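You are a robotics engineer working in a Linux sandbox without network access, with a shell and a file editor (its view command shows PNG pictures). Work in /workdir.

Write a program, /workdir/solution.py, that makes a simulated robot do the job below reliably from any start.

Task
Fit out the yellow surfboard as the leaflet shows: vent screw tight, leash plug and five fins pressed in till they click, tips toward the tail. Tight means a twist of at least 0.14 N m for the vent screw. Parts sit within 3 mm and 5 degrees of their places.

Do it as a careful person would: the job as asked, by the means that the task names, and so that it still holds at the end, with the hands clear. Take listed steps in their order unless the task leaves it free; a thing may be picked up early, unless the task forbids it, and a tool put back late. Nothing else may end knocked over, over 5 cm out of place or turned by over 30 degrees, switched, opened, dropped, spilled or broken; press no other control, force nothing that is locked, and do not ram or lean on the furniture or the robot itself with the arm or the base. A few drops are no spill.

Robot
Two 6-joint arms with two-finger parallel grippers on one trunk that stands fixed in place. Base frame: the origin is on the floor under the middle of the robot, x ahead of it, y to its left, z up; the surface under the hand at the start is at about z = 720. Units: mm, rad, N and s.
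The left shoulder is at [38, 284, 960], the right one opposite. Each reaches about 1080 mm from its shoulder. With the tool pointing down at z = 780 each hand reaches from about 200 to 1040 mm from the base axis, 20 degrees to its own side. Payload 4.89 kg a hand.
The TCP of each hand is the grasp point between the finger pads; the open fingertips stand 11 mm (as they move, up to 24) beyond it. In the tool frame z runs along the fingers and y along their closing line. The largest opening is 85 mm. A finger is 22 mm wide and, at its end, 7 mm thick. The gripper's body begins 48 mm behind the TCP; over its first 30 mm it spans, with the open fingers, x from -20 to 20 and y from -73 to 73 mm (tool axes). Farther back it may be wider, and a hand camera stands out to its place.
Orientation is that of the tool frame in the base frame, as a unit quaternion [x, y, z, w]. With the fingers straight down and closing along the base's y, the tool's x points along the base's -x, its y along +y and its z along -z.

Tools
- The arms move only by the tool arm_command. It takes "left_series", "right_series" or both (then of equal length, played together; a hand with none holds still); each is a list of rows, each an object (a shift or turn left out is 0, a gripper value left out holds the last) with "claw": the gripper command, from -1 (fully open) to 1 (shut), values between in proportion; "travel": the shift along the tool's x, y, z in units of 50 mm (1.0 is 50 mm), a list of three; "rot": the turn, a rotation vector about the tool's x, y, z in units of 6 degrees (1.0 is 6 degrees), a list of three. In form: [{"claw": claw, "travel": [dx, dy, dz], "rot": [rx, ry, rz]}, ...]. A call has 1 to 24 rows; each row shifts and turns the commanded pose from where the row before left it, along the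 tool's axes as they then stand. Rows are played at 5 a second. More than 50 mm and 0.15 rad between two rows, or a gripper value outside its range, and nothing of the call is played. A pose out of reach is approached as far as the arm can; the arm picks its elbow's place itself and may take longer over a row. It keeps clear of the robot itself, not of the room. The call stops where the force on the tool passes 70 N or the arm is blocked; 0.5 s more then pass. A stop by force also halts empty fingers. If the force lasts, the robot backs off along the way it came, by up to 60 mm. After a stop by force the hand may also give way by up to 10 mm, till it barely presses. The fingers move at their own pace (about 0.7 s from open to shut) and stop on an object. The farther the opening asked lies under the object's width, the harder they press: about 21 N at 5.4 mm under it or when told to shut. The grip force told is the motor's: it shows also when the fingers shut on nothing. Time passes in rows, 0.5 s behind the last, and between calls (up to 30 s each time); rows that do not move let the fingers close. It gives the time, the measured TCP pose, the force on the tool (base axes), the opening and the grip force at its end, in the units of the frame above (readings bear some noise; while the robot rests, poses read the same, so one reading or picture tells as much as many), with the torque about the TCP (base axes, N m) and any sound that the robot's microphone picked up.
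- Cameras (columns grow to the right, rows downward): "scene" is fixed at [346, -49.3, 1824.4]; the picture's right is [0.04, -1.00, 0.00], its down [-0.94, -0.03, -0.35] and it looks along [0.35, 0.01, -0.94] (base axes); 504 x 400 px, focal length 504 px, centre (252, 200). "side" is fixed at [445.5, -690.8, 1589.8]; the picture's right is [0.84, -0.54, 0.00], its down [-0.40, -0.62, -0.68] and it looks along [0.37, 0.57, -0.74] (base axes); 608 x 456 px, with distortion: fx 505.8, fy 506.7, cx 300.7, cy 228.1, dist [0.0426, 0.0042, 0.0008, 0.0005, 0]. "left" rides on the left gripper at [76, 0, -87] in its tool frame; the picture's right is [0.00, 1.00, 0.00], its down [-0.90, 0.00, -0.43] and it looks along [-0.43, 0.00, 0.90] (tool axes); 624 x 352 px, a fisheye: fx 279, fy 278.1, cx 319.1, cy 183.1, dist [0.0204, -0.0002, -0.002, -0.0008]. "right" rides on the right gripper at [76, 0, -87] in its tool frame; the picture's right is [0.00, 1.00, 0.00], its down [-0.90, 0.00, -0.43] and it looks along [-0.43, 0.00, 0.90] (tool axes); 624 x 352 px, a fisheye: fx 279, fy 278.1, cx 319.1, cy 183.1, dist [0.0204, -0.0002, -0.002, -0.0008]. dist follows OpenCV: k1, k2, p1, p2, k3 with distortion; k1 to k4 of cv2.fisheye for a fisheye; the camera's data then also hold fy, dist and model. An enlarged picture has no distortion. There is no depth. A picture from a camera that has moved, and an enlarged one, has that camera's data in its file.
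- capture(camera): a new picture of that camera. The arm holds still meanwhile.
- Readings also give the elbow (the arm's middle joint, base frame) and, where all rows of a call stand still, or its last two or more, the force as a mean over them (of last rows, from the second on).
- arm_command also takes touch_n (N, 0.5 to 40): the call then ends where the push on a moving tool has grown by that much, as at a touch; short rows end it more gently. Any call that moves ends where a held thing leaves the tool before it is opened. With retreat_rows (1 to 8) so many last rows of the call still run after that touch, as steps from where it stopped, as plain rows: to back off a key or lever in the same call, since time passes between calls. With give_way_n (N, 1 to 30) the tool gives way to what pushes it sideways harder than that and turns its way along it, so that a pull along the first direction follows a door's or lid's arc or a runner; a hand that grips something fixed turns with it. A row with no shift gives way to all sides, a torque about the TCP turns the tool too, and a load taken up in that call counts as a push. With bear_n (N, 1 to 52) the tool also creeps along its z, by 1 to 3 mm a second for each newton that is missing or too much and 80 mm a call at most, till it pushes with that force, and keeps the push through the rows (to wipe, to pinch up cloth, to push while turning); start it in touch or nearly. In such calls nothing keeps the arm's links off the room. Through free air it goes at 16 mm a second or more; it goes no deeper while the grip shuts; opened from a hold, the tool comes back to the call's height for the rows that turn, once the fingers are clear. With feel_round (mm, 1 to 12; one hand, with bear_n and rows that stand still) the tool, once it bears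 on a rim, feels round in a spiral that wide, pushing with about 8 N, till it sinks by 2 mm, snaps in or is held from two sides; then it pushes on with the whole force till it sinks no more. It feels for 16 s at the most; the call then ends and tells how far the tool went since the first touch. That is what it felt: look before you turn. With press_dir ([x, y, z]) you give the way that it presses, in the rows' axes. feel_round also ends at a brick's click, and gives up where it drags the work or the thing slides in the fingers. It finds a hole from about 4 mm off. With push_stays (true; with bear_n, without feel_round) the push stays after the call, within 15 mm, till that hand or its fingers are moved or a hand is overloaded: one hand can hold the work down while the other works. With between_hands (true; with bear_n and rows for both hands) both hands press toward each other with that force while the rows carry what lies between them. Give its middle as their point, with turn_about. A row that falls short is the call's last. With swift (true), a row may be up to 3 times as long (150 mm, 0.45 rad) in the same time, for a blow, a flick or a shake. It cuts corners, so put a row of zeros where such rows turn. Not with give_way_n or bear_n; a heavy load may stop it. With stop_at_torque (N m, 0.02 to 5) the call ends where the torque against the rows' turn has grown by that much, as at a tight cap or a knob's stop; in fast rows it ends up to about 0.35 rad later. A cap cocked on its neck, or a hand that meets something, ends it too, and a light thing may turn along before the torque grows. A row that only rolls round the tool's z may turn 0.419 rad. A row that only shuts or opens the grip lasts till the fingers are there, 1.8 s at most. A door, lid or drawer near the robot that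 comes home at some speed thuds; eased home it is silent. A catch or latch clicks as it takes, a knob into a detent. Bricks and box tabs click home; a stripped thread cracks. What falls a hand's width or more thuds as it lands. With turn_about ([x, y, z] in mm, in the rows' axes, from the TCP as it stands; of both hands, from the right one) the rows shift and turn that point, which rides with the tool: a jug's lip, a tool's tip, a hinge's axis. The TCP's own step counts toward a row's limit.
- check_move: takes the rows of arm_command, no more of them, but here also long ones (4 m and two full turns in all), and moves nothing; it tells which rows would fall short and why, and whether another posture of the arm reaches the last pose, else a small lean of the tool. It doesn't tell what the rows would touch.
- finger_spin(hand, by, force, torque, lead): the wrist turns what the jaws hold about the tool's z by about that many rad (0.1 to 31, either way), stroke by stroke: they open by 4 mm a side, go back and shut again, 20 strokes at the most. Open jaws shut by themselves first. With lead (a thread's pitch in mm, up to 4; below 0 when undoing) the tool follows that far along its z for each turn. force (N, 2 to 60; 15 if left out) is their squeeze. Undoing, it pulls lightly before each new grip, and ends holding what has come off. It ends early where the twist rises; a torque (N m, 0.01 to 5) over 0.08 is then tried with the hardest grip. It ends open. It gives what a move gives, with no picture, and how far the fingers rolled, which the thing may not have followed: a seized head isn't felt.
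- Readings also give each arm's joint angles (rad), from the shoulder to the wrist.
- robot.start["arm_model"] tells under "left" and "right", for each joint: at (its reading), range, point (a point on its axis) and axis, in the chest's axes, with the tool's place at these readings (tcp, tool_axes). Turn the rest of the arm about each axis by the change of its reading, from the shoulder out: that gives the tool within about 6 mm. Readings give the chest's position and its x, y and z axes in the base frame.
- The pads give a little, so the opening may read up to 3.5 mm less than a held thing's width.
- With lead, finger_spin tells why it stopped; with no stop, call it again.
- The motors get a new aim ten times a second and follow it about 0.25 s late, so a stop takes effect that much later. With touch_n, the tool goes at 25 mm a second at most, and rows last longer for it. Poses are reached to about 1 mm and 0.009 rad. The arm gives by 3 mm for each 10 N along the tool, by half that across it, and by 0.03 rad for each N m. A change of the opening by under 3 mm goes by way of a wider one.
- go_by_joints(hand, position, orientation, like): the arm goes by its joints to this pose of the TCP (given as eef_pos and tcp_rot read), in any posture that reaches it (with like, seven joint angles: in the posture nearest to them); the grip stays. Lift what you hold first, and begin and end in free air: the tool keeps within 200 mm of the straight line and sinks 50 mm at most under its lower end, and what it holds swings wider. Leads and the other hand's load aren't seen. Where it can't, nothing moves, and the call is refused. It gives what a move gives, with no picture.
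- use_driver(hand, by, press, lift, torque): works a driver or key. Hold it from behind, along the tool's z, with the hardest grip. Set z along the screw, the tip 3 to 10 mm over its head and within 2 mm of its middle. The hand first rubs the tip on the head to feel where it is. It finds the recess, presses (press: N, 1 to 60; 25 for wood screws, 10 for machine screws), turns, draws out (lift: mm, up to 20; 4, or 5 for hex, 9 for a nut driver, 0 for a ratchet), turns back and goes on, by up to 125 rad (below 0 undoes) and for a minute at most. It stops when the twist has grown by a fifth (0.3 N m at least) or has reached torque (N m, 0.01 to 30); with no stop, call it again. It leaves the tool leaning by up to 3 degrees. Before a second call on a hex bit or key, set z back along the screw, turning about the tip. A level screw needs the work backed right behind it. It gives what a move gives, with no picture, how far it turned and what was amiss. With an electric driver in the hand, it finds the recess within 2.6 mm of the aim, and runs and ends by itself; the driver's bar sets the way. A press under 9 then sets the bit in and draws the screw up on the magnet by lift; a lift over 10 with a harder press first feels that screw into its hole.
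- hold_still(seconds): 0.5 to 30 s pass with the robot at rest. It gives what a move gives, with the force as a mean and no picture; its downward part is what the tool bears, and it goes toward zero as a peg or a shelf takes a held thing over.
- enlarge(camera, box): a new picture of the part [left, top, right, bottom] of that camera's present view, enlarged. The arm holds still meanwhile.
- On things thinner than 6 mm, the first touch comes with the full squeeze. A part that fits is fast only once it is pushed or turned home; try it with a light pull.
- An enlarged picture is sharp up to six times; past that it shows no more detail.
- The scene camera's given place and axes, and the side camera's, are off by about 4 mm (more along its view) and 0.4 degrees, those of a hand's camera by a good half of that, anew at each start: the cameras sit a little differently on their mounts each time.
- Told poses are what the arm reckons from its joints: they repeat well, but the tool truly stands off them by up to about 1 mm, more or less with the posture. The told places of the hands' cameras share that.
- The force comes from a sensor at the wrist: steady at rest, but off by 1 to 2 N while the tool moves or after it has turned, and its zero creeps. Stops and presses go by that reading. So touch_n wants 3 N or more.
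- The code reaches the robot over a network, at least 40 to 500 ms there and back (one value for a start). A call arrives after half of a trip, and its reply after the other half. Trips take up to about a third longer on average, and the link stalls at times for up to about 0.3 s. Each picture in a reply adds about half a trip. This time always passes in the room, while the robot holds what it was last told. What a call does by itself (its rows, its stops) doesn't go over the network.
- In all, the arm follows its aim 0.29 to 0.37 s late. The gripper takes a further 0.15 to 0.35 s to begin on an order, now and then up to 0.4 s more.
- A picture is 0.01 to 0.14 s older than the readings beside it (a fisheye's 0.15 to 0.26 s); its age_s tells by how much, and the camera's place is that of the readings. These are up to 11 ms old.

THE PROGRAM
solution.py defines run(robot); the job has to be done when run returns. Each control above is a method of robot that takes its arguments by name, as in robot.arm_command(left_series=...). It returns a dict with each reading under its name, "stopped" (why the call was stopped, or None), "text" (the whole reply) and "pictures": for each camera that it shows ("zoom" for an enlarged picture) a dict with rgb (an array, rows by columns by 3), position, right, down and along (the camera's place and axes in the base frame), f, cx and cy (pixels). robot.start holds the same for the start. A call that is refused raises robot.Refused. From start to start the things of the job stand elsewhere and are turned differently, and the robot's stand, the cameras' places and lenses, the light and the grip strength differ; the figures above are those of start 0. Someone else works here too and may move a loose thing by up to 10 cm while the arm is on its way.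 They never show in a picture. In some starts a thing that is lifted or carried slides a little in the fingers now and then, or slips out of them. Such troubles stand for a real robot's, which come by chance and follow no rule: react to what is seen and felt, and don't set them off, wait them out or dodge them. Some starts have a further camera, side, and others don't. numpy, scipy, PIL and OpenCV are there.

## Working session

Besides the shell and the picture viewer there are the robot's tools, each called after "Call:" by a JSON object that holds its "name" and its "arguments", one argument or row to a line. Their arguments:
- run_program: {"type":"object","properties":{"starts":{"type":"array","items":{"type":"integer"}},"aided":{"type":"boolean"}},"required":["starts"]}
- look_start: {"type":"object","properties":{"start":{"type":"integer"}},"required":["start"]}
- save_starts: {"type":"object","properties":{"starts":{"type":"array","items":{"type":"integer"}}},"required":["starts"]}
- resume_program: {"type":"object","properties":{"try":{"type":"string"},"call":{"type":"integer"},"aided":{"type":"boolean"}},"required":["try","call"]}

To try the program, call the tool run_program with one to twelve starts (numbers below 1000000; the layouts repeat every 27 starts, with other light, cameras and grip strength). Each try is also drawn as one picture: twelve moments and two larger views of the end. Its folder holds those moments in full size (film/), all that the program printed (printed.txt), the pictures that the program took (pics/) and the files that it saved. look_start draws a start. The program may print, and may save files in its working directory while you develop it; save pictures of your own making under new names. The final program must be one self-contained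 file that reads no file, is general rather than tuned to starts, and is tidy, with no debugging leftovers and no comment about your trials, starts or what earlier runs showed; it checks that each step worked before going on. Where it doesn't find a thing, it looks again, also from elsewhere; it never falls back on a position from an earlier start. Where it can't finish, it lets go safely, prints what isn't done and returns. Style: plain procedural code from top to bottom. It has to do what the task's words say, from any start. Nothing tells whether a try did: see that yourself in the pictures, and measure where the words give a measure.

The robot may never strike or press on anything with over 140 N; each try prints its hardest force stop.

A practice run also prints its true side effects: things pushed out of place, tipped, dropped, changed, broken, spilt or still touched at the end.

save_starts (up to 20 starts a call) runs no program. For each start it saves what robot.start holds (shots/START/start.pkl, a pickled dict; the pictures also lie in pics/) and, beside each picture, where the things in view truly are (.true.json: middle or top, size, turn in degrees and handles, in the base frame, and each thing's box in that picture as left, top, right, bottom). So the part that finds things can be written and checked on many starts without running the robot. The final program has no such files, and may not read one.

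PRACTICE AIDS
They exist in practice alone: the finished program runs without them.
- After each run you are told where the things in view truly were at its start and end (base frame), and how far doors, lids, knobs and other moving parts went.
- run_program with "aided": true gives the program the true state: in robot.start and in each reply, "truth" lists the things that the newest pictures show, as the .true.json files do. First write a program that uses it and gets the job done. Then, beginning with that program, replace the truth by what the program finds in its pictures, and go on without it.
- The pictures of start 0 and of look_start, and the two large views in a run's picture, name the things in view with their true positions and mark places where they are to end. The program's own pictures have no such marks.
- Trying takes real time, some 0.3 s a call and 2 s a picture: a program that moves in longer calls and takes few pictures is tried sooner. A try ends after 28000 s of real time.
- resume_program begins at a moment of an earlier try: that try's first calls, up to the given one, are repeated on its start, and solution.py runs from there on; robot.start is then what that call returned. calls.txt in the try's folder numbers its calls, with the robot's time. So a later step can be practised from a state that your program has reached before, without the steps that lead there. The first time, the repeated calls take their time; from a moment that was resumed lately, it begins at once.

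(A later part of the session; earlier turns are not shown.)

View /workdir/dev/m1.png

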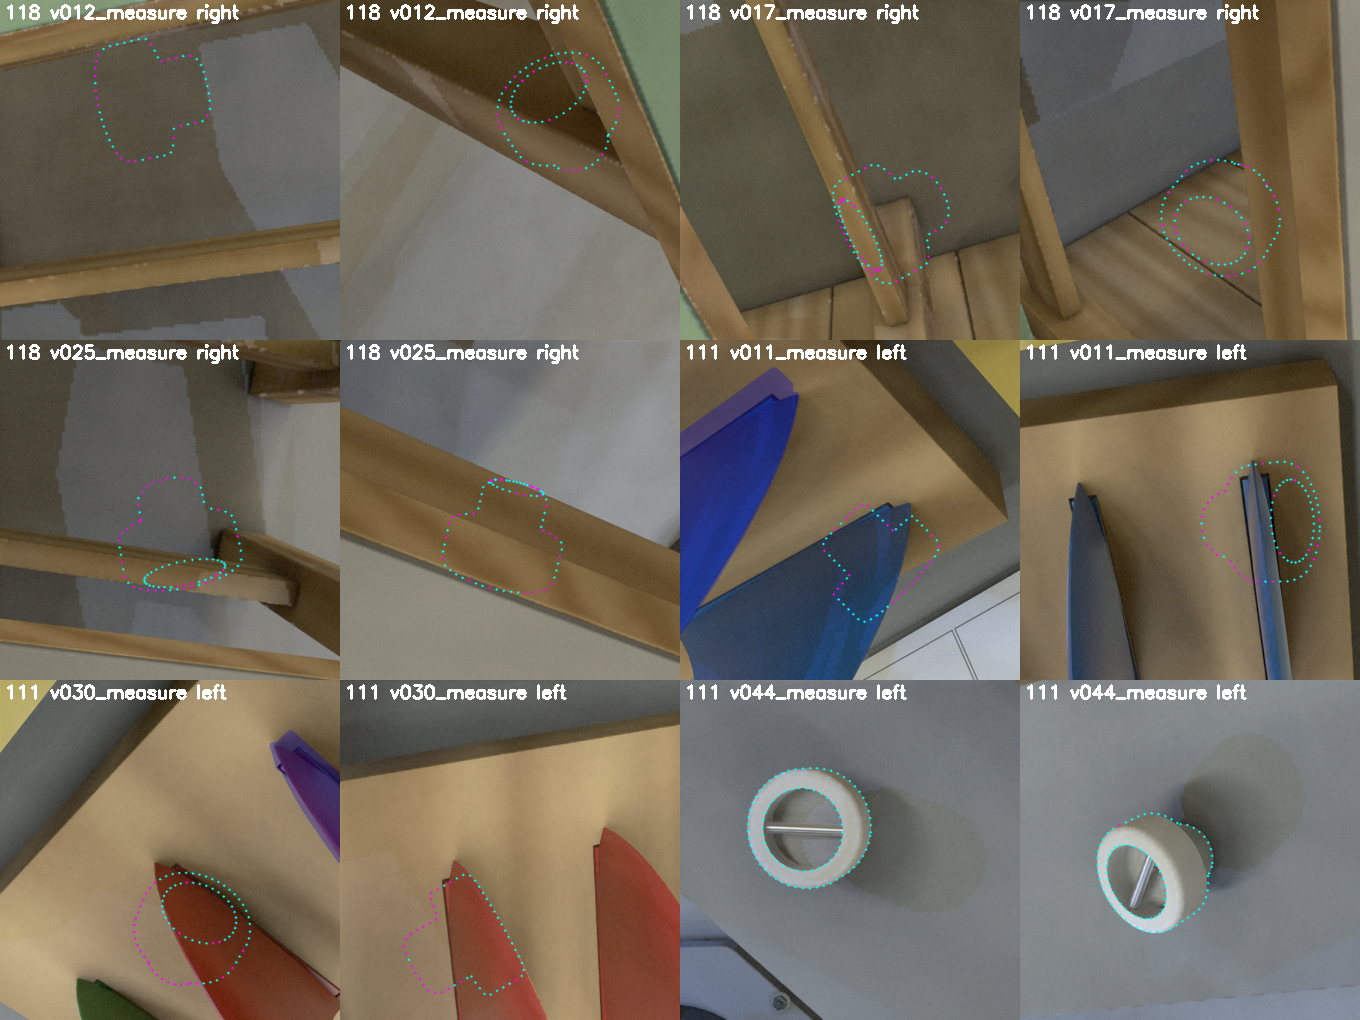

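View /workdir/dev/m2.png

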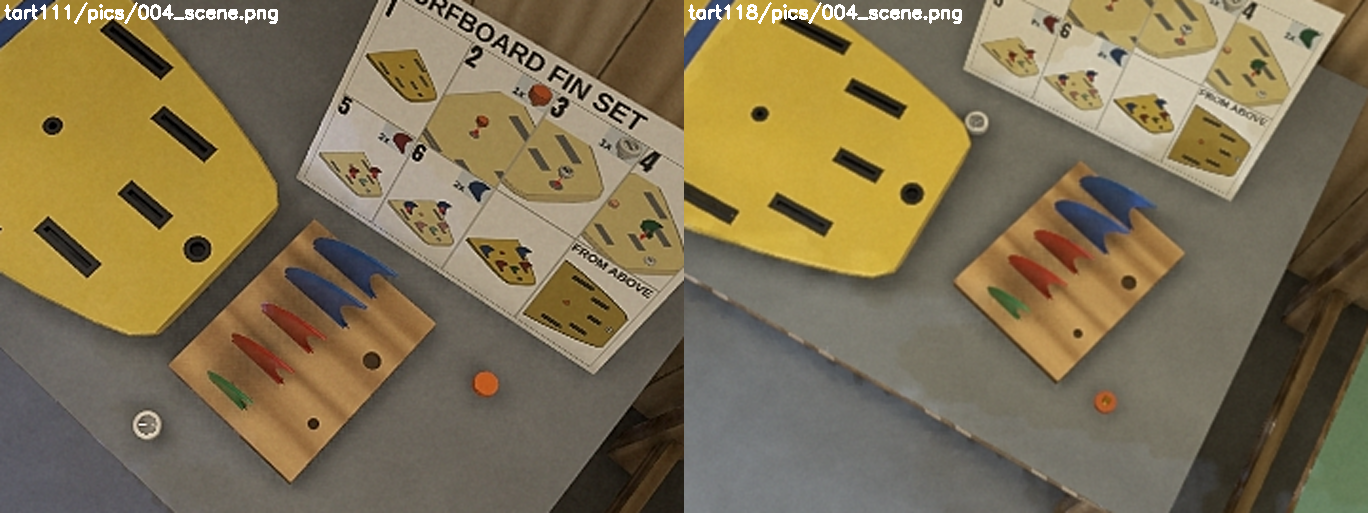

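```bash
cd /workdir/dev; wc -l p*_*.py; cat p3_fit.py
```

```text
  158 p0_head.py
  134 p1_io.py
  139 p2_shapes.py
  261 p3_fit.py
  251 p4_move.py
  151 p5_find.py
  266 p6_locate.py
  283 p7_plan.py
  326 p8_handle.py
   82 p9_run.py
 2051 total

# ---------------------------------------------------------------- fitting shapes to pictures

PLAIN = 0.8
TINTS = {"vent screw": [1.5, -1, -0.5], "leash plug": [0, 0, 0], "small fin": [-1.3, 1.3, 0], "medium fin": [1.3, -1.3, 0],
         "large fin": [-0.7, 0, 0.7]}


def ramp(values, low, high):
    return np.clip((values - low) / (high - low), 0, 1)


def log_colours(view):
    return np.log(cv2.GaussianBlur(view["rgb"].astype(np.float32), (0, 0), 0.8) + 5)


def evidence(view, kind):
    """A picture that is about 1 on things of this colour and 0 beside them; for pale things, their brightness."""
    logs = log_colours(view)
    red, blue = logs[..., 0] - logs[..., 1], logs[..., 2] - logs[..., 1]
    orange, yellow = ramp(-blue / np.maximum(red, 0.1), 0.6, 0.9), ramp(-blue - 2.4 * red, 0, 0.15)
    return np.float32({"board": ramp(-blue, 0.45, 0.75) * yellow,
                       "holder": ramp(red, 0.12, 0.24) * ramp(-blue, 0.2, 0.4) * (1 - yellow),
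                       "vent screw": ramp(red, 0.27, 0.62) * orange,
                       "small fin": ramp(-red, 0, 0.3) * ramp(-blue, 0, 0.25),
                       "medium fin": ramp(red, 0.35, 0.75) * (1 - orange),
                       "large fin": ramp(blue - red, 0.15, 0.55) * ramp(blue, 0, 0.2)}.get(kind, 2 * logs.min(axis=2)))


def contrast(view, kind):
    """Three layers in which any edge shows, and a fourth that is higher on this thing than beside it."""
    logs = log_colours(view)
    if kind == "socket":
        yellow = np.exp(logs) @ [1, 1, -2]
        return np.float32(np.dstack([0 * logs, -yellow / max(np.percentile(yellow, 90), 40)]))
    return np.float32(np.dstack([logs * (1.45 if kind == "leash plug" else PLAIN), logs @ TINTS[kind]]))


def sample(image, pixels):
    pixels = np.float32(pixels)
    flat = pixels.reshape(len(pixels), -1, 2)
    values = cv2.remap(image, flat[..., 0], flat[..., 1], cv2.INTER_LINEAR, borderMode=cv2.BORDER_REPLICATE)
    return values.reshape(pixels.shape[:-1] + image.shape[2:])


def pixel_size(view, point):
    return np.linalg.norm(point - view["pose"][:3, 3]) / view["f"]


def in_picture(view, pixels, border=4):
    height, width = view["rgb"].shape[:2]
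    inside = (pixels > border).all(-1) & (pixels < [width - 1 - border, height - 1 - border]).all(-1)
    if view.get("model") == "fisheye":
        inside &= np.linalg.norm(pixels - [view["cx"], view["cy"]], axis=-1) < 1.05 * view["f"]
    return inside


def draw_pieces(view, pieces, pose, mask):
    for piece in pieces:
        corners = np.clip(project(view, apply(pose, piece)), -3000, 3000)
        cv2.fillConvexPoly(mask, cv2.convexHull(np.int32(np.round(corners * 8))), 1, shift=3)
    return mask


def blank(view):
    return np.zeros(view["rgb"].shape[:2], np.uint8)


def draw_balls(view, balls, mask, margin=1.5):
    ahead = balls[(balls[:, :3] - view["pose"][:3, 3]) @ view["pose"][:3, 2] > balls[:, 3] + 10]
    pixels = project(view, ahead[:, :3])
    rims = project(view, ahead[:, :3] + (ahead[:, 3:] + margin) * view["pose"][:3, 0])
    for pixel, radius in zip(np.clip(pixels, -3000, 3000), np.linalg.norm(rims - pixels, axis=1)):
        cv2.circle(mask, (int(pixel[0]), int(pixel[1])), int(min(radius, 2000)) + 1, 1, -1)
    return mask


def aimed(view, kind, pieces=None, hidden=None, covers=()):
    """A view together with the thing looked for in it, which cannot show in the hidden mask or under the covers."""
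    return dict(view, kind=kind, pieces=SHAPES[kind] if pieces is None else pieces, contrast=contrast(view, kind),
                hidden=blank(view) if hidden is None else hidden, covers=covers)


def tops():
    """The deck and the holder's top, each as its pose and its outline."""
    return [(world["board"], BOARD_OUTLINE), (world["holder"], plate(*HOLDER_SIZE, 0))]


def under(covers, eye, points):
    """Which points these flat, convex covers hide from the eye."""
    hidden = np.zeros(len(points), bool)
    for pose, corners in covers:
        local, local_eye = apply(inverse(pose), points), apply(inverse(pose), eye)
        crossing = local + (local_eye - local) * local[:, 2:] / np.minimum(local[:, 2:] - local_eye[2], -1)
        inward = np.cross(Z, np.roll(corners, -1, 0) - corners)
        hidden |= (local[:, 2] < -1.5) & (crossing @ inward.T > (corners * inward).sum(1)).all(1)
    return hidden


def outline(view, pose, spacing):
    """Points on a thing's outline, in its own frame, and the outward directions there in the picture."""
    gap_px = max(2.0, spacing / pixel_size(view, pose[:3, 3]))
    points, normals = [], []
    for piece in view["pieces"]:
        pixels = project(view, apply(pose, piece))
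        hull = cv2.convexHull(np.float32(pixels), returnPoints=False)[:, 0]
        hull = np.append(hull, hull[0])
        sides = np.diff(pixels[hull], axis=0)
        run = np.append(0, np.cumsum(np.linalg.norm(sides, axis=1)))
        at = np.arange(0.5, min(max(run[-1] / gap_px, 1), 500)) * gap_px
        points.append(np.stack([np.interp(at, run, piece[hull, k]) for k in range(3)], 1))
        normals.append(unit(sides[np.searchsorted(run[:-1], at) - 1][:, ::-1] * [1, -1]))
    points, normals = np.vstack(points), np.vstack(normals)
    beyond = project(view, apply(pose, points)) + 2.5 * normals
    free = sample(draw_pieces(view, view["pieces"], pose, blank(view)), beyond) == 0
    return points[free], normals[free]


def crease(view, pose, spacing):
    """The rim on whichever end of a round part faces the camera."""
    eye = apply(inverse(pose), view["pose"][:3, 3])
    radius, z = RIMS[view["kind"]][int(eye[2] < 0)]
    points = ring(radius, z, int(2 * np.pi * radius / spacing))
    if abs(unit(eye)[2]) < 0.25:
        points = points[:0]
    tangents = project(view, apply(pose, points + 0.02 * np.cross(Z, points))) - project(view, apply(pose, points))
    return points, unit(tangents[:, ::-1] * [1, -1])


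def edges_of(view, pose, spacing=2.0):
    """The points of a thing's edges that this view can show, their normals, and which of them lie on the outline."""
    points, normals = outline(view, pose, spacing)
    count = len(points)
    if view["kind"] in ROUNDS:
        points, normals = (np.vstack(pair) for pair in zip((points, normals), crease(view, pose, spacing)))
    places, shown = apply(pose, points), np.zeros(0, bool)
    if len(points):
        pixels = project(view, places)
        shown = in_picture(view, pixels) & (sample(view["hidden"], pixels) == 0) & ~under(view["covers"], view["pose"][:3, 3], places)
    return points[shown], normals[shown], np.flatnonzero(shown) < count


def telling(view, pose):
    """How much a view counts: little where it sees a fin edge-on."""
    return 0.1 + abs(unit(view["pose"][:3, 3] - pose[:3, 3]) @ pose[:3, 1]) if view["kind"] in FINS else 1.0


def strength(drop, outer):
    """How much like an edge a drop in the contrast layers is; on the outline the thing's own tint has to drop too."""
    return np.linalg.norm(drop[..., :3], axis=-1) + outer * drop[..., 3]


def match_edges(view, pose, reach):
    """Looks across the outline for the real edge. Gives points, normals, the pixels found, and which count."""
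    points, normals, outer = edges_of(view, pose)
    if not len(points):
        return points, normals, normals, np.zeros(0, bool)
    reach_px = max(1.5, reach / pixel_size(view, pose[:3, 3]))
    offsets = np.arange(-np.ceil(reach_px) - 2, np.ceil(reach_px) + 2.1, 0.5)
    pixels = project(view, apply(pose, points))
    across = pixels[:, None] + offsets[:, None] * normals[:, None]
    along = normals[:, None, ::-1] * [1, -1]
    profile = sum(sample(view["contrast"], across + k * along) for k in (-1.5, 0, 1.5)) / 3
    drop = strength(profile[:, :-6] - profile[:, 6:], outer[:, None])
    offsets = offsets[3:-3]
    peak = np.zeros_like(drop)
    peak[:, 1:-1] = drop[:, 1:-1] * ((drop[:, 1:-1] >= drop[:, :-2]) & (drop[:, 1:-1] > drop[:, 2:]))
    best = np.clip((np.minimum(peak, 0.5) * (1 - 0.6 * (offsets / offsets[-1]) ** 2)).argmax(1), 1, len(offsets) - 2)
    index = np.arange(len(points))
    before, top, after = (drop[index, best + k] for k in (-1, 0, 1))
    found = offsets[best] + np.clip(0.25 * (before - after) / np.minimum(before - 2 * top + after, -1e-4), -0.5, 0.5)
    return points, normals, pixels + found[:, None] * normals, peak[index, best] > 0.11


def misfit(view, pose, match):
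    """Distances in mm from the outline to the edges that were found."""
    points, normals, found, good = match
    return ((project(view, apply(pose, points[good])) - found[good]) * normals[good]).sum(1) * pixel_size(view, pose[:3, 3])


def support(views, pose):
    """The share of the outline in view that has an edge right under it."""
    hits, count = 0, 0
    for view in views:
        tolerance = max(0.6, 1.2 * pixel_size(view, pose[:3, 3]))
        match = match_edges(view, pose, 1.5 * tolerance)
        hits += telling(view, pose) * np.sum(np.abs(misfit(view, pose, match)) < tolerance)
        count += telling(view, pose) * (len(match[0]) + 3)
    return hits / count


def robust_steps(errors, step, noise):
    """Gauss-Newton steps that make the errors small, discount outliers and keep the step itself near unit size."""
    for _ in range(3):
        now = errors(step)
        slope = np.array([(errors(step + probe) - now) / 1e-3 for probe in 1e-3 * np.eye(len(step))])
        weight = 0.3 / (noise ** 2 + now ** 2)
        step = step - np.linalg.solve((slope * weight) @ slope.T + np.eye(len(step)), slope @ (weight * now) + step)
    return step


def refine(views, pose, freedom, reach, axes=None):
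    """Draws a pose onto the edges. freedom tells how far it may be off along and about the axes (mm, degrees)."""
    def moved(step):
        return nudged(axes, step * scale) @ within

    def errors(step):
        now = moved(step)
        return np.concatenate([misfit(view, now, match) for view, match in zip(views, matches)])

    axes = pose if axes is None else axes
    within, scale = inverse(axes) @ pose, np.array(freedom, float) * np.repeat([1, np.pi / 180], 3)
    step = np.zeros(6)
    for reach_now in np.geomspace(reach, 0.7, 6):
        matches = [match_edges(view, moved(step), reach_now) for view in views]
        step = robust_steps(errors, step, max(0.3, reach_now / 3))
    return moved(step)


def best_fit(views, guesses, freedom, reach, axes=None, enough=1.0):
    """The share of the outline that the best of the refined guesses explains, and that pose."""
    best = 0.0, None
    for guess in guesses:
        pose = refine(views, guess, freedom, reach, axes)
        best = max(best, (support(views, pose), pose), key=lambda fit: fit[0])
        if best[0] > enough:
            break
    return best


def scan(views, poses, shifts, grain):
    """Scores the outline of each pose under all these shifts. Gives each pose at its best shift, the best first."""
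    slopes = []
    for view in views:
        blur = max(1.0, 1.5 * grain / pixel_size(view, poses[0][:3, 3]))
        soft = cv2.GaussianBlur(view["contrast"], (0, 0), blur)
        slopes.append([np.float32(np.gradient(soft, axis=axis) * 2.5 * blur) for axis in (1, 0)])
    results = []
    for pose in poses:
        total, count = np.zeros(len(shifts)), 0
        for view, (by_column, by_row) in zip(views, slopes):
            points, normals, outer = edges_of(view, pose, 4 * grain)
            if len(points):
                moves = project(view, shifts + pose[:3, 3]) - project(view, pose[:3, 3])
                pixels = project(view, apply(pose, points)) + moves[:, None]
                du, dv = sample(by_column, pixels), sample(by_row, pixels)
                across = du * normals[:, :1] + dv * normals[:, 1:]
                along = dv * normals[:, :1] - du * normals[:, 1:]
                total += telling(view, pose) * np.clip((strength(-across, outer) - np.linalg.norm(along, axis=-1)) / 0.35, 0, 1).sum(1)
                count += telling(view, pose) * len(points)
        results.append((total.max() / max(count, 10), shifted(pose, shifts[total.argmax()])))
    return [pose for _, pose in sorted(results, key=lambda result: -result[0])]


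def bar_angle(view, pose):
    """By how many degrees the bar in the plug's cup is turned from the pose's x axis."""
    xs, ys = np.meshgrid(np.arange(-8, 8.1, 0.2), np.arange(-8, 8.1, 0.2))
    cup = sample(np.float32(view["rgb"]).mean(2), project(view, apply(pose, np.stack([xs, ys, 7 + 0 * xs], -1))))
    by_y, by_x = np.gradient(cv2.GaussianBlur(cup, (0, 0), 1.5))
    slopes = (by_x + 1j * by_y)[np.hypot(xs, ys) < 6]
    return np.degrees(np.angle(-np.sum(slopes ** 2))) / 2
```

```bash
cd /workdir/dev; cat p5_find.py p6_locate.py
```

```text
# ---------------------------------------------------------------- finding the board, the holder and the leaflet

GRAIN = 5.0
PLAN = np.stack(np.meshgrid(np.arange(420, 1220, GRAIN), np.arange(-560, 640, GRAIN), [0.0]), -1)[:, :, 0]
LOOKOUTS = [("right", 640, -220), ("left", 640, 180), ("right", 800, -200), ("left", 800, 120), ("right", 700, 0)]


def overviews(robot, near=(0, 0)):
    """Pictures of the whole table, from one place after another; the hands begin near this point."""
    for hand in HANDS:
        park(robot, hand)
    for camera in world["lens"]:
        if camera not in HANDS:
            yield capture(robot, camera)
    for hand, x, y in sorted(LOOKOUTS, key=lambda lookout: np.linalg.norm(np.subtract(lookout[1:], near[:2]))):
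        park(robot, OTHER[hand])
        travel(robot, hand, pointing_down([x, y, 1060], 180) @ turn(Y, -20), 85)
        yield capture(robot, hand)


def from_above(view, kind, z):
    """A plan of where this colour shows, if all of it lay at height z."""
    pixels = project(view, PLAN + z * Z)
    return sample(evidence(view, kind), pixels) * in_picture(view, pixels)


def stencil(outlines, degrees, rim):
    """A filter that gives 1 where the turned outlines are filled and a rim round them is empty."""
    half = int((max(np.linalg.norm(corners, axis=1).max() for corners in outlines) + 1.5 * rim) / GRAIN)
    inside = np.zeros((2 * half + 1, 2 * half + 1), np.uint8)
    for corners in outlines:
        cv2.fillConvexPoly(inside, np.int32((apply(turn(Z, degrees), corners)[:, :2] / GRAIN + half) * 8), 1, shift=3)
    around = cv2.dilate(inside, np.ones((3, 3), np.uint8), iterations=int(rim / GRAIN)) - inside
    return np.float32(inside / inside.sum() - around / around.sum())


def best_match(layers, z, needed):
    """The pose at which the layers (plan, outlines, rim, weight) match best, if they match well enough."""
    def score_at(degrees):
        scores = sum(weight * cv2.filter2D(plan, -1, stencil(outlines, degrees, rim), borderType=cv2.BORDER_CONSTANT)
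                     for plan, outlines, rim, weight in layers) / sum(layer[3] for layer in layers)
        return scores.max(), degrees, np.unravel_index(scores.argmax(), scores.shape)

    rough = max(score_at(degrees) for degrees in range(-180, 180, 6))[1]
    score, degrees, cell = max(score_at(degrees) for degrees in range(rough - 4, rough + 5))
    return shifted(turn(Z, degrees), PLAN[cell] + z * Z) if score > needed else None


def find_board(view):
    """The board, by the pattern of its dark sockets."""
    return best_match([(-from_above(view, "board", DECK_Z), FLANGES, 10, 1)], DECK_Z, 0.35)


def slot_in_holder(index):
    return make_pose([HOLDER_SLOT_X, HOLDER_SLOTS[index][1], 0])


def find_holder(view):
    """The holder, by its wood and the row of coloured fins that are still in it."""
    wood, layers = from_above(view, "holder", HOLDER_TOP), []
    for kind, (tab, height) in FINS.items():
        outlines = [apply(slot_in_holder(part["slot"]), plate(0.8 * tab, 16, 0))
                    for part in world["parts"] if part["kind"] == kind and part["slot"] is not None]
        if outlines:
            layers.append((from_above(view, kind, HOLDER_TOP + 0.3 * height), outlines, 60, 1))
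            wood = np.maximum(wood, from_above(view, kind, HOLDER_TOP))
    return best_match(layers + [(wood, [plate(*HOLDER_SIZE, 0)], 15, 3)], HOLDER_TOP, 0.45)


def find_leaflet(view):
    """The leaflet, by the pale rim of its sheet."""
    def rim(out):
        ups, acrosses = np.linspace(20, 277, 7), np.linspace(-190, 190, 11)
        return np.vstack([sheet([-out], acrosses), sheet(ups, [-210 - out, 210 + out]), sheet([297 + out], acrosses[::2])])

    places = PLAN[::2, 80::2].reshape(-1, 1, 3) + TABLE_Z * Z
    pale, best = cv2.GaussianBlur(evidence(view, "pale"), (0, 0), 1.5), (0.3, None)
    for degrees in range(-39, 40, 3):
        inner, outer = (project(view, places + apply(turn(Z, degrees), rim(out))) for out in (-9, 10))
        steps = np.clip(sample(pale, inner) - sample(pale, outer), -1, 1) * in_picture(view, inner) * in_picture(view, outer)
        scores = steps.mean(1)
        if scores.max() > best[0]:
            best = scores.max(), shifted(turn(Z, degrees), places[scores.argmax(), 0])
    return best[1]


def set_holder(pose):
    world["holder"] = pose
    for part in world["parts"]:
        if part["slot"] is not None:
            part.update(pose=pose @ slot_in_holder(part["slot"]), sure=False)


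def survey(robot):
    """Finds the large things, looking from more places until all are found."""
    for view in overviews(robot):
        for name, find in (("board", find_board), ("holder", find_holder), ("leaflet", find_leaflet)):
            if world[name] is None:
                world[name] = find(view)
        if all(world[name] is not None for name in ("board", "holder", "leaflet")):
            break
    if world["board"] is None or world["holder"] is None:
        raise Trouble("the board or the fin holder is nowhere to be seen")
    set_holder(world["holder"])
    for part in world["parts"]:
        part["near"] = world["holder"][:3, 3]


# ---------------------------------------------------------------- calibrating the cameras on the board

def fit_board(views, board, mount, mount_freedom, board_freedom, reach):
    """Fits the board's pose and the offset of the camera that took the views to the rims of the sockets."""
    def state(step):
        offset = mount + (step * scale)[:6]
        return [dict(view, pose=nudged(view["told"], offset)) for view in views], nudged(board, (step * scale)[6:]), offset

    def errors(step):
        moved, pose, _ = state(step)
        return np.concatenate([misfit(view, pose, match) for view, match in zip(moved, matches)])

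    scale = np.concatenate([mount_freedom, board_freedom]) * np.tile(np.repeat([1, np.pi / 180], 3), 2)
    step = np.zeros(12)
    for reach_now in np.geomspace(reach, 1.0, 5):
        moved, pose, _ = state(step)
        matches = [match_edges(view, pose, reach_now) for view in moved]
        step = robust_steps(errors, step, max(0.3, reach_now / 3))
    moved, pose, offset = state(step)
    return pose, offset, support(moved, pose)


def calibrate(robot, hand):
    """Looks at the sockets from four sides, to learn how the hand's camera sits and where this arm finds the board."""
    target = apply(world["board"], [-130 if hand == "left" else -80, 0, 0])
    inward = unit((arm_base(hand) - target) * [1, 1, 0])
    home = np.degrees(np.arctan2(inward[1], inward[0]))
    views = []
    for azimuth, elevation in ((-70, 65), (0, 88), (0, 45), (70, 65)):
        toward = bearing(home + azimuth, elevation)
        poses = [looking(target + 240 * toward + nearer * inward, target, heading(home + azimuth)) for nearer in range(0, 250, 30)]
        poses = [pose for pose in poses if room(hand, pose, 85, things()) > 35]
        if poses:
            travel(robot, hand, poses[0], 85)
            views.append(aimed(capture(robot, hand), "socket", FLANGES))
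    for reach in (14, 25):
        board, mount, share = fit_board(views, world["board"], np.zeros(6), [3, 3, 3, 0.4, 0.4, 0.4], [10, 10, 1, 0.02, 0.02, 2], reach)
        if len(views) >= 3 and share > 0.6:
            world["board"], world["board_by"][hand], world["mount"][hand] = board, board, mount
            return
    raise Trouble(f"the {hand} camera cannot make out the sockets")


# ---------------------------------------------------------------- finding and measuring the parts

LEANING = {"vent screw": 48, "leash plug": 60}  # tilt at which a round part rests on its head's rim and its shank


def middle(kind):
    return np.array([0, 0, 0.3 * FINS[kind][1] if kind in FINS else 3])


def extent(kind):
    return 0.62 * FINS[kind][1] + 17 if kind in FINS else 21


def surface_under(point):
    """The height of the deck, the holder or the table, whichever comes first below the point."""
    for name, height in (("board", DECK_Z), ("holder", HOLDER_TOP)):
        if height < point[2] + 3 and clearance(np.array([[*point[:2], height - 7, 0]]), [(name, world[name])]) < 0:
            return height
    return TABLE_Z


def resting(kind, attitude, place):
    """The part in this attitude, with its middle over the place and its lowest corner on it."""
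    shift = place - apply(attitude, middle(kind))
    shift[2] = place[2] - apply(attitude, np.vstack(SHAPES[kind]))[:, 2].min()
    return shifted(attitude, shift)


def in_sight(eye, point, among, robot_balls):
    along = np.arange(6, np.linalg.norm(eye - point) - 30, 4)[:, None]
    ray = np.hstack([point + along * unit(eye - point), 0 * along])
    return clearance(ray, among, 1.0) > 0 and between(ray, robot_balls) > 0


def covered(view, part, centre):
    """A mask of what the hands and the other parts hide of this part, or of what could be taken for it."""
    mask, eye = blank(view), view["pose"][:3, 3]
    for hand in HANDS:
        draw_balls(view, hand_now(hand), mask)
    if part["kind"] == "large fin":
        draw_pieces(view, STRAP, world["board"], mask)
    for other in world["parts"]:
        if other is not part and other["pose"] is not None:
            toward = apply(other["pose"], middle(other["kind"])) - eye
            nearer = np.linalg.norm(toward) < np.linalg.norm(centre - eye)
            if unit(toward) @ view["pose"][:3, 2] > 0.7 and (nearer or other["kind"] == part["kind"]):
                mask |= cv2.dilate(draw_pieces(view, SHAPES[other["kind"]], other["pose"], blank(view)), np.ones((7, 7)))
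    return mask


def look_at(robot, camera, part, centre, radius):
    view = close_up(robot, camera, centre, radius)
    return aimed(view, part["kind"], None, covered(view, part, centre), tops())


def viewpoint(hand, points, share, part, distances, elevations, dislike):
    """The handiest pose from which the hand's camera has a free view of this share of the points, or None."""
    target, now, options = points.mean(0), arm_joints(hand), []
    for distance, elevation, azimuth, side in product(distances, elevations, range(0, 360, 20), (0, 60, -60, 180)):
        toward = bearing(azimuth, elevation)
        pose = looking(target + distance * toward, target, apply(turn(toward, side), bearing(azimuth, elevation - 90)))
        joints = joints_for(hand, pose)
        if joints is not None and dislike(toward) < np.inf:
            cost = 0.5 * np.abs(joints - now).max() + dislike(toward) + distance / 400 + 0.2 * part["tried"][azimuth]
            options.append((cost, len(options), azimuth, pose))
    other, bare, among = body_now(OTHER[hand]), body_now(OTHER[hand], False), things(but=part)
    for _, _, azimuth, pose in sorted(options):
        eye = apply(pose, CAMERA_IN_TOOL[:3, 3])
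        if (room(hand, pose, 85, things(), None, other) > 40
                and np.mean([in_sight(eye, point, among, bare) for point in points]) >= share):
            part["tried"][azimuth] += 1
            return pose
    return None


def two_views(robot, part, centre, radius):
    """Close pictures of a place from two directions, by whichever hand gets there; none if the place cannot be seen."""
    def dislike(toward):
        angles = [angle_between(toward, view["pose"][:3, 3] - centre) for view in views]
        hidden = under(tops(), centre + 250 * toward, centre + 16 * SPOKES[SPOKES[:, 2] > -0.6]).mean()
        return np.inf if angles and min(angles) < 35 else 4 * hidden + sum(abs(angle - 60) / 100 for angle in angles)

    views, hands = [], sorted(HANDS, key=lambda hand: np.linalg.norm(centre - arm_base(hand)) - 100 * (hand == "left"))
    ways = (centre[None], 1, (45, 60, 75)), (centre + ring(0.5 * extent(part["kind"]), 0, 8), 0.25, (30, 45, 60, 75))
    for (points, share, elevations), hand in product(ways, hands):
        if np.linalg.norm(tool_pose(OTHER[hand])[:3, 3] - centre) < 350:
            park(robot, OTHER[hand])
        while len(views) < 2:
            pose = viewpoint(hand, points, share, part, (170 + radius, 250 + radius), elevations, dislike)
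            if pose is None:
                break
            travel(robot, hand, pose, 85)
            views.append(look_at(robot, hand, part, centre, radius))
        if len(views) == 2:
            return views
    return []


def candidates(view, part):
    """Places on the table, the holder or the deck where a view shows something like this part, the likeliest first."""
    kind, found = part["kind"], []
    eye, among, near = view["pose"][:3, 3], things(but=part), part["near"]
    robot_balls = np.vstack([body_now(hand) for hand in HANDS])
    image = evidence(view, kind) * (1 - draw_balls(view, robot_balls, covered(view, part, eye), 10) if kind in FINS else 1)
    image = cv2.GaussianBlur(image, (0, 0), 2.5 / pixel_size(view, near))
    for surface in (TABLE_Z, HOLDER_TOP, DECK_Z):
        places = PLAN + (surface + (18 if kind in FINS else 12)) * Z
        pixels = project(view, places)
        plan = cv2.GaussianBlur(sample(image, pixels), (0, 0), 0.25 * extent(kind) / GRAIN)
        around = np.sort([ndimage.shift(plan, way[:2] / GRAIN, order=0, mode="nearest") for way in ring(1.4 * extent(kind), 0, 12)], axis=0)
        blobs = (plan - around[-4 if kind in FINS else -2]) * in_picture(view, pixels, 8)
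        for cell in np.argwhere((blobs == ndimage.maximum_filter(blobs, 7)) & (blobs > 0.1)):
            place = places[tuple(cell)]
            if surface_under(place) != surface or under(tops(), eye, place[None])[0]:
                continue
            if kind in FINS or clearance(np.append(place, 0)[None], among) > 2 and in_sight(eye, place, among, robot_balls):
                found.append((blobs[tuple(cell)] / (1 + np.sum((place - near) ** 2) / 400 ** 2), place))
    return [place for _, place in sorted(found, key=lambda candidate: -candidate[0])]


def round_guesses(views, kind, place):
    """Likely poses of a round part near a place: upright, upside down, leaning or lying."""
    ground = np.append(place[:2], surface_under(place))
    attitudes = [turn(Y, 0), turn(Y, 180)] + [turn(Z, azimuth) @ turn(Y, tilt)
                                              for tilt in (LEANING[kind], 90) for azimuth in range(0, 360, 15)]
    shifts = np.stack(np.meshgrid(np.arange(-21, 22, 1.5), np.arange(-21, 22, 1.5), [0]), -1).reshape(-1, 3)
    return scan(views, [resting(kind, attitude, ground) for attitude in attitudes], shifts, 1.0)[:6]


def colour_patch(view, kind, place):
    """The patch of the fin's colour that is large and near the place: its mask, its centre and its area in pixels."""
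    coloured = np.uint8(evidence(view, kind) > 0.4) & 1 - view["hidden"]
    joined = cv2.dilate(coloured, np.ones((3, 3), np.uint8), iterations=int(4 / pixel_size(view, place)))
    count, labels, stats, centres = cv2.connectedComponentsWithStats(joined)
    off = np.linalg.norm(centres - project(view, place), axis=1) * pixel_size(view, place)
    best = np.argmax(stats[:, 4] * (np.arange(count) > 0) / (40 + off) ** 2)
    return np.float32(coloured * (labels == best)), centres[best], np.sum(coloured[labels == best])


def fin_guesses(views, kind, place):
    """Likely poses of a fin in any attitude near a place: random ones, bred to cover its patches of colour."""
    def overlap(turns, centres):
        total = 0
        for view, (patch, _, pixels) in zip(views, patches):
            spots = project(view, centres[:, None] + (points - points.mean(0)) @ turns.transpose(0, 2, 1))
            filled, unknown = sample(patch, spots).mean(1), (sample(view["hidden"], spots) | ~in_picture(view, spots)).mean(1)
            shown = area * (np.abs(turns[:, :, 1] @ unit(centre - view["pose"][:3, 3])) + 0.08) / pixel_size(view, centre) ** 2
            total = total + np.minimum(filled * shown, pixels) / (np.maximum(1 - filled - 0.8 * unknown, 0) * shown + pixels)
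        return total

    patches = [colour_patch(view, kind, place) for view in views]
    views, patches = [view for view, patch in zip(views, patches) if patch[2]], [patch for patch in patches if patch[2]]
    if not views:
        return []
    places = place + np.stack(np.meshgrid(*[np.arange(-90, 91, 4.0)] * 3), -1).reshape(-1, 3)
    misses = sum(((project(view, places) - patch[1]) ** 2).sum(1) * pixel_size(view, place) ** 2 for view, patch in zip(views, patches))
    centre = places[np.argmin(misses + 0.02 * ((places - place) ** 2).sum(1))]
    points, area = fin_area(kind, 0.09 * FINS[kind][1])
    draw = np.random.default_rng(0)
    turns, centres = Rotation.random(8000, random_state=0).as_matrix(), centre + 8 * draw.normal(size=(8000, 3))
    best = np.argsort(-overlap(turns, centres))[:100]
    for spread in np.geomspace(16, 2, 14):
        steps = spread * draw.normal(size=(100, 25, 6)) * (np.arange(25) > 0)[:, None]
        turns = (Rotation.from_rotvec(steps[..., :3].reshape(-1, 3), degrees=True).as_matrix() @ turns[best].repeat(25, 0))
        centres = centres[best].repeat(25, 0) + 0.5 * steps[..., 3:].reshape(-1, 3)
        scores = overlap(turns, centres)
        best = scores.reshape(100, 25).argmax(1) + 25 * np.arange(100)
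    guesses = []
    for index in best[np.argsort(-scores[best])]:
        pose = make_pose(centres[index], turns[index]) @ make_pose(-points.mean(0))
        if all(apart(pose, guess)[1] > 12 for guess in guesses):
            guesses.append(pose)
    return guesses[:8]


def laid_flat(kind, pose):
    """A fin's pose, tipped by the shortest way until it lies flat on what is under it."""
    centre = apply(pose, middle(kind))
    attitude = frame((0, 0, 0), pose[:3, 2] * [1, 1, 0] + 1e-3 * X, np.copysign(1, pose[2, 1]) * Z)
    return resting(kind, attitude, np.append(centre[:2], surface_under(centre)))


def measure(views, part, place):
    """The pose of a part near a place that fits the views best, and the share of its outline that they bear out."""
    kind, before = part["kind"], [] if part["pose"] is None else [part["pose"]]
    if kind in FINS:
        propped = best_fit(views, before + fin_guesses(views, kind, place), [15] * 6, 8, enough=0.8)
        guesses = [] if propped[1] is None else [laid_flat(kind, propped[1])]
    else:
        guesses = round_guesses(views, kind, place)
        propped = best_fit(views, before + guesses, [4, 4, 4, 20, 20, 0], 4)
    settled = best_fit(views, guesses, [4, 4, 2, 0.3, 0.3, 12], 3, make_pose(place))
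    return propped if propped[0] > settled[0] + (0.05 if kind in FINS else 0.15) else settled


def examine(robot, part, place, doubt):
    """Looks closely at a place, and once more if a fin shows there but poorly. If the part is there, notes its pose and gives True."""
    kind = part["kind"]
    views = two_views(robot, part, place, extent(kind) + doubt)
    share, pose = measure(views, part, place) if views else (0, None)
    if kind in FINS and 0.25 < share < 0.8:
        place = apply(pose, middle(kind))
        more = two_views(robot, part, place, extent(kind) + 30)
        fits = [measure(some, part, place) for some in (more, views + more) if more]
        share, pose = max([(share, pose)] + fits, key=lambda fit: fit[0])
    if share > 0.6:
        part.update(pose=pose if kind in FINS else levelled(pose), sure=True)
    return share > 0.6


def levelled(pose):
    """A round part's pose, turned about its axis so that its y axis lies level."""
    return frame(pose[:3, 3], pose[:3, 2], np.cross(Z, pose[:3, 2]) + 1e-3 * Y)


def examine_holder(robot):
    """Measures the holder by the fins that stand in it. Gives whether they are there."""
    fins = [part for part in world["parts"] if part["slot"] is not None]
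    centre = np.mean([apply(part["pose"], middle(part["kind"])) for part in fins], axis=0)
    views = []
    for view in two_views(robot, fins[len(fins) // 2], centre + 25 * Z, 70 + 15 * len(fins)):
        for kind in {part["kind"] for part in fins}:
            blades = [apply(slot_in_holder(part["slot"]), piece) for part in fins if part["kind"] == kind
                      for piece in SHAPES[kind][1:]]
            views.append(aimed(view, kind, blades))
    if not views:
        raise Trouble("no clear view of the fin holder")
    guesses = [shifted(world["holder"], way) for way in (0 * X, 14 * X, -14 * X, 14 * Y, -14 * Y)]
    share, pose = best_fit(views, guesses, [15, 15, 1, 0.05, 0.05, 4], 14, enough=0.6)
    if share > 0.4:
        set_holder(pose)
        for part in fins:
            part["sure"] = True
    return share > 0.4


def locate_in_holder(robot, part):
    """Makes sure of a fin's place in the holder, which may have been moved."""
    if part["sure"] or examine_holder(robot):
        return
    for view in overviews(robot):
        holder = find_holder(view)
        if holder is not None:
            set_holder(holder)
            if examine_holder(robot):
                return
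    part.update(slot=None, pose=None)
    raise Trouble(f"the {part['kind']} is not in the holder")


def locate(robot, part):
    """Finds a loose part: where it was last, or else on pictures from more and more places."""
    tried = []
    if part["pose"] is not None:
        if part["sure"] or examine(robot, part, apply(part["pose"], middle(part["kind"])), 25):
            return
        part.update(pose=None, near=part["pose"][:3, 3])
    for view in overviews(robot, part["near"]):
        for place in candidates(view, part)[:2]:
            if all(np.linalg.norm(place - old) > 20 for old in tried):
                tried.append(place)
                if examine(robot, part, place, 60 if part["kind"] in FINS else 25):
                    return
    raise Trouble(f"the {part['kind']} is nowhere to be seen")
```

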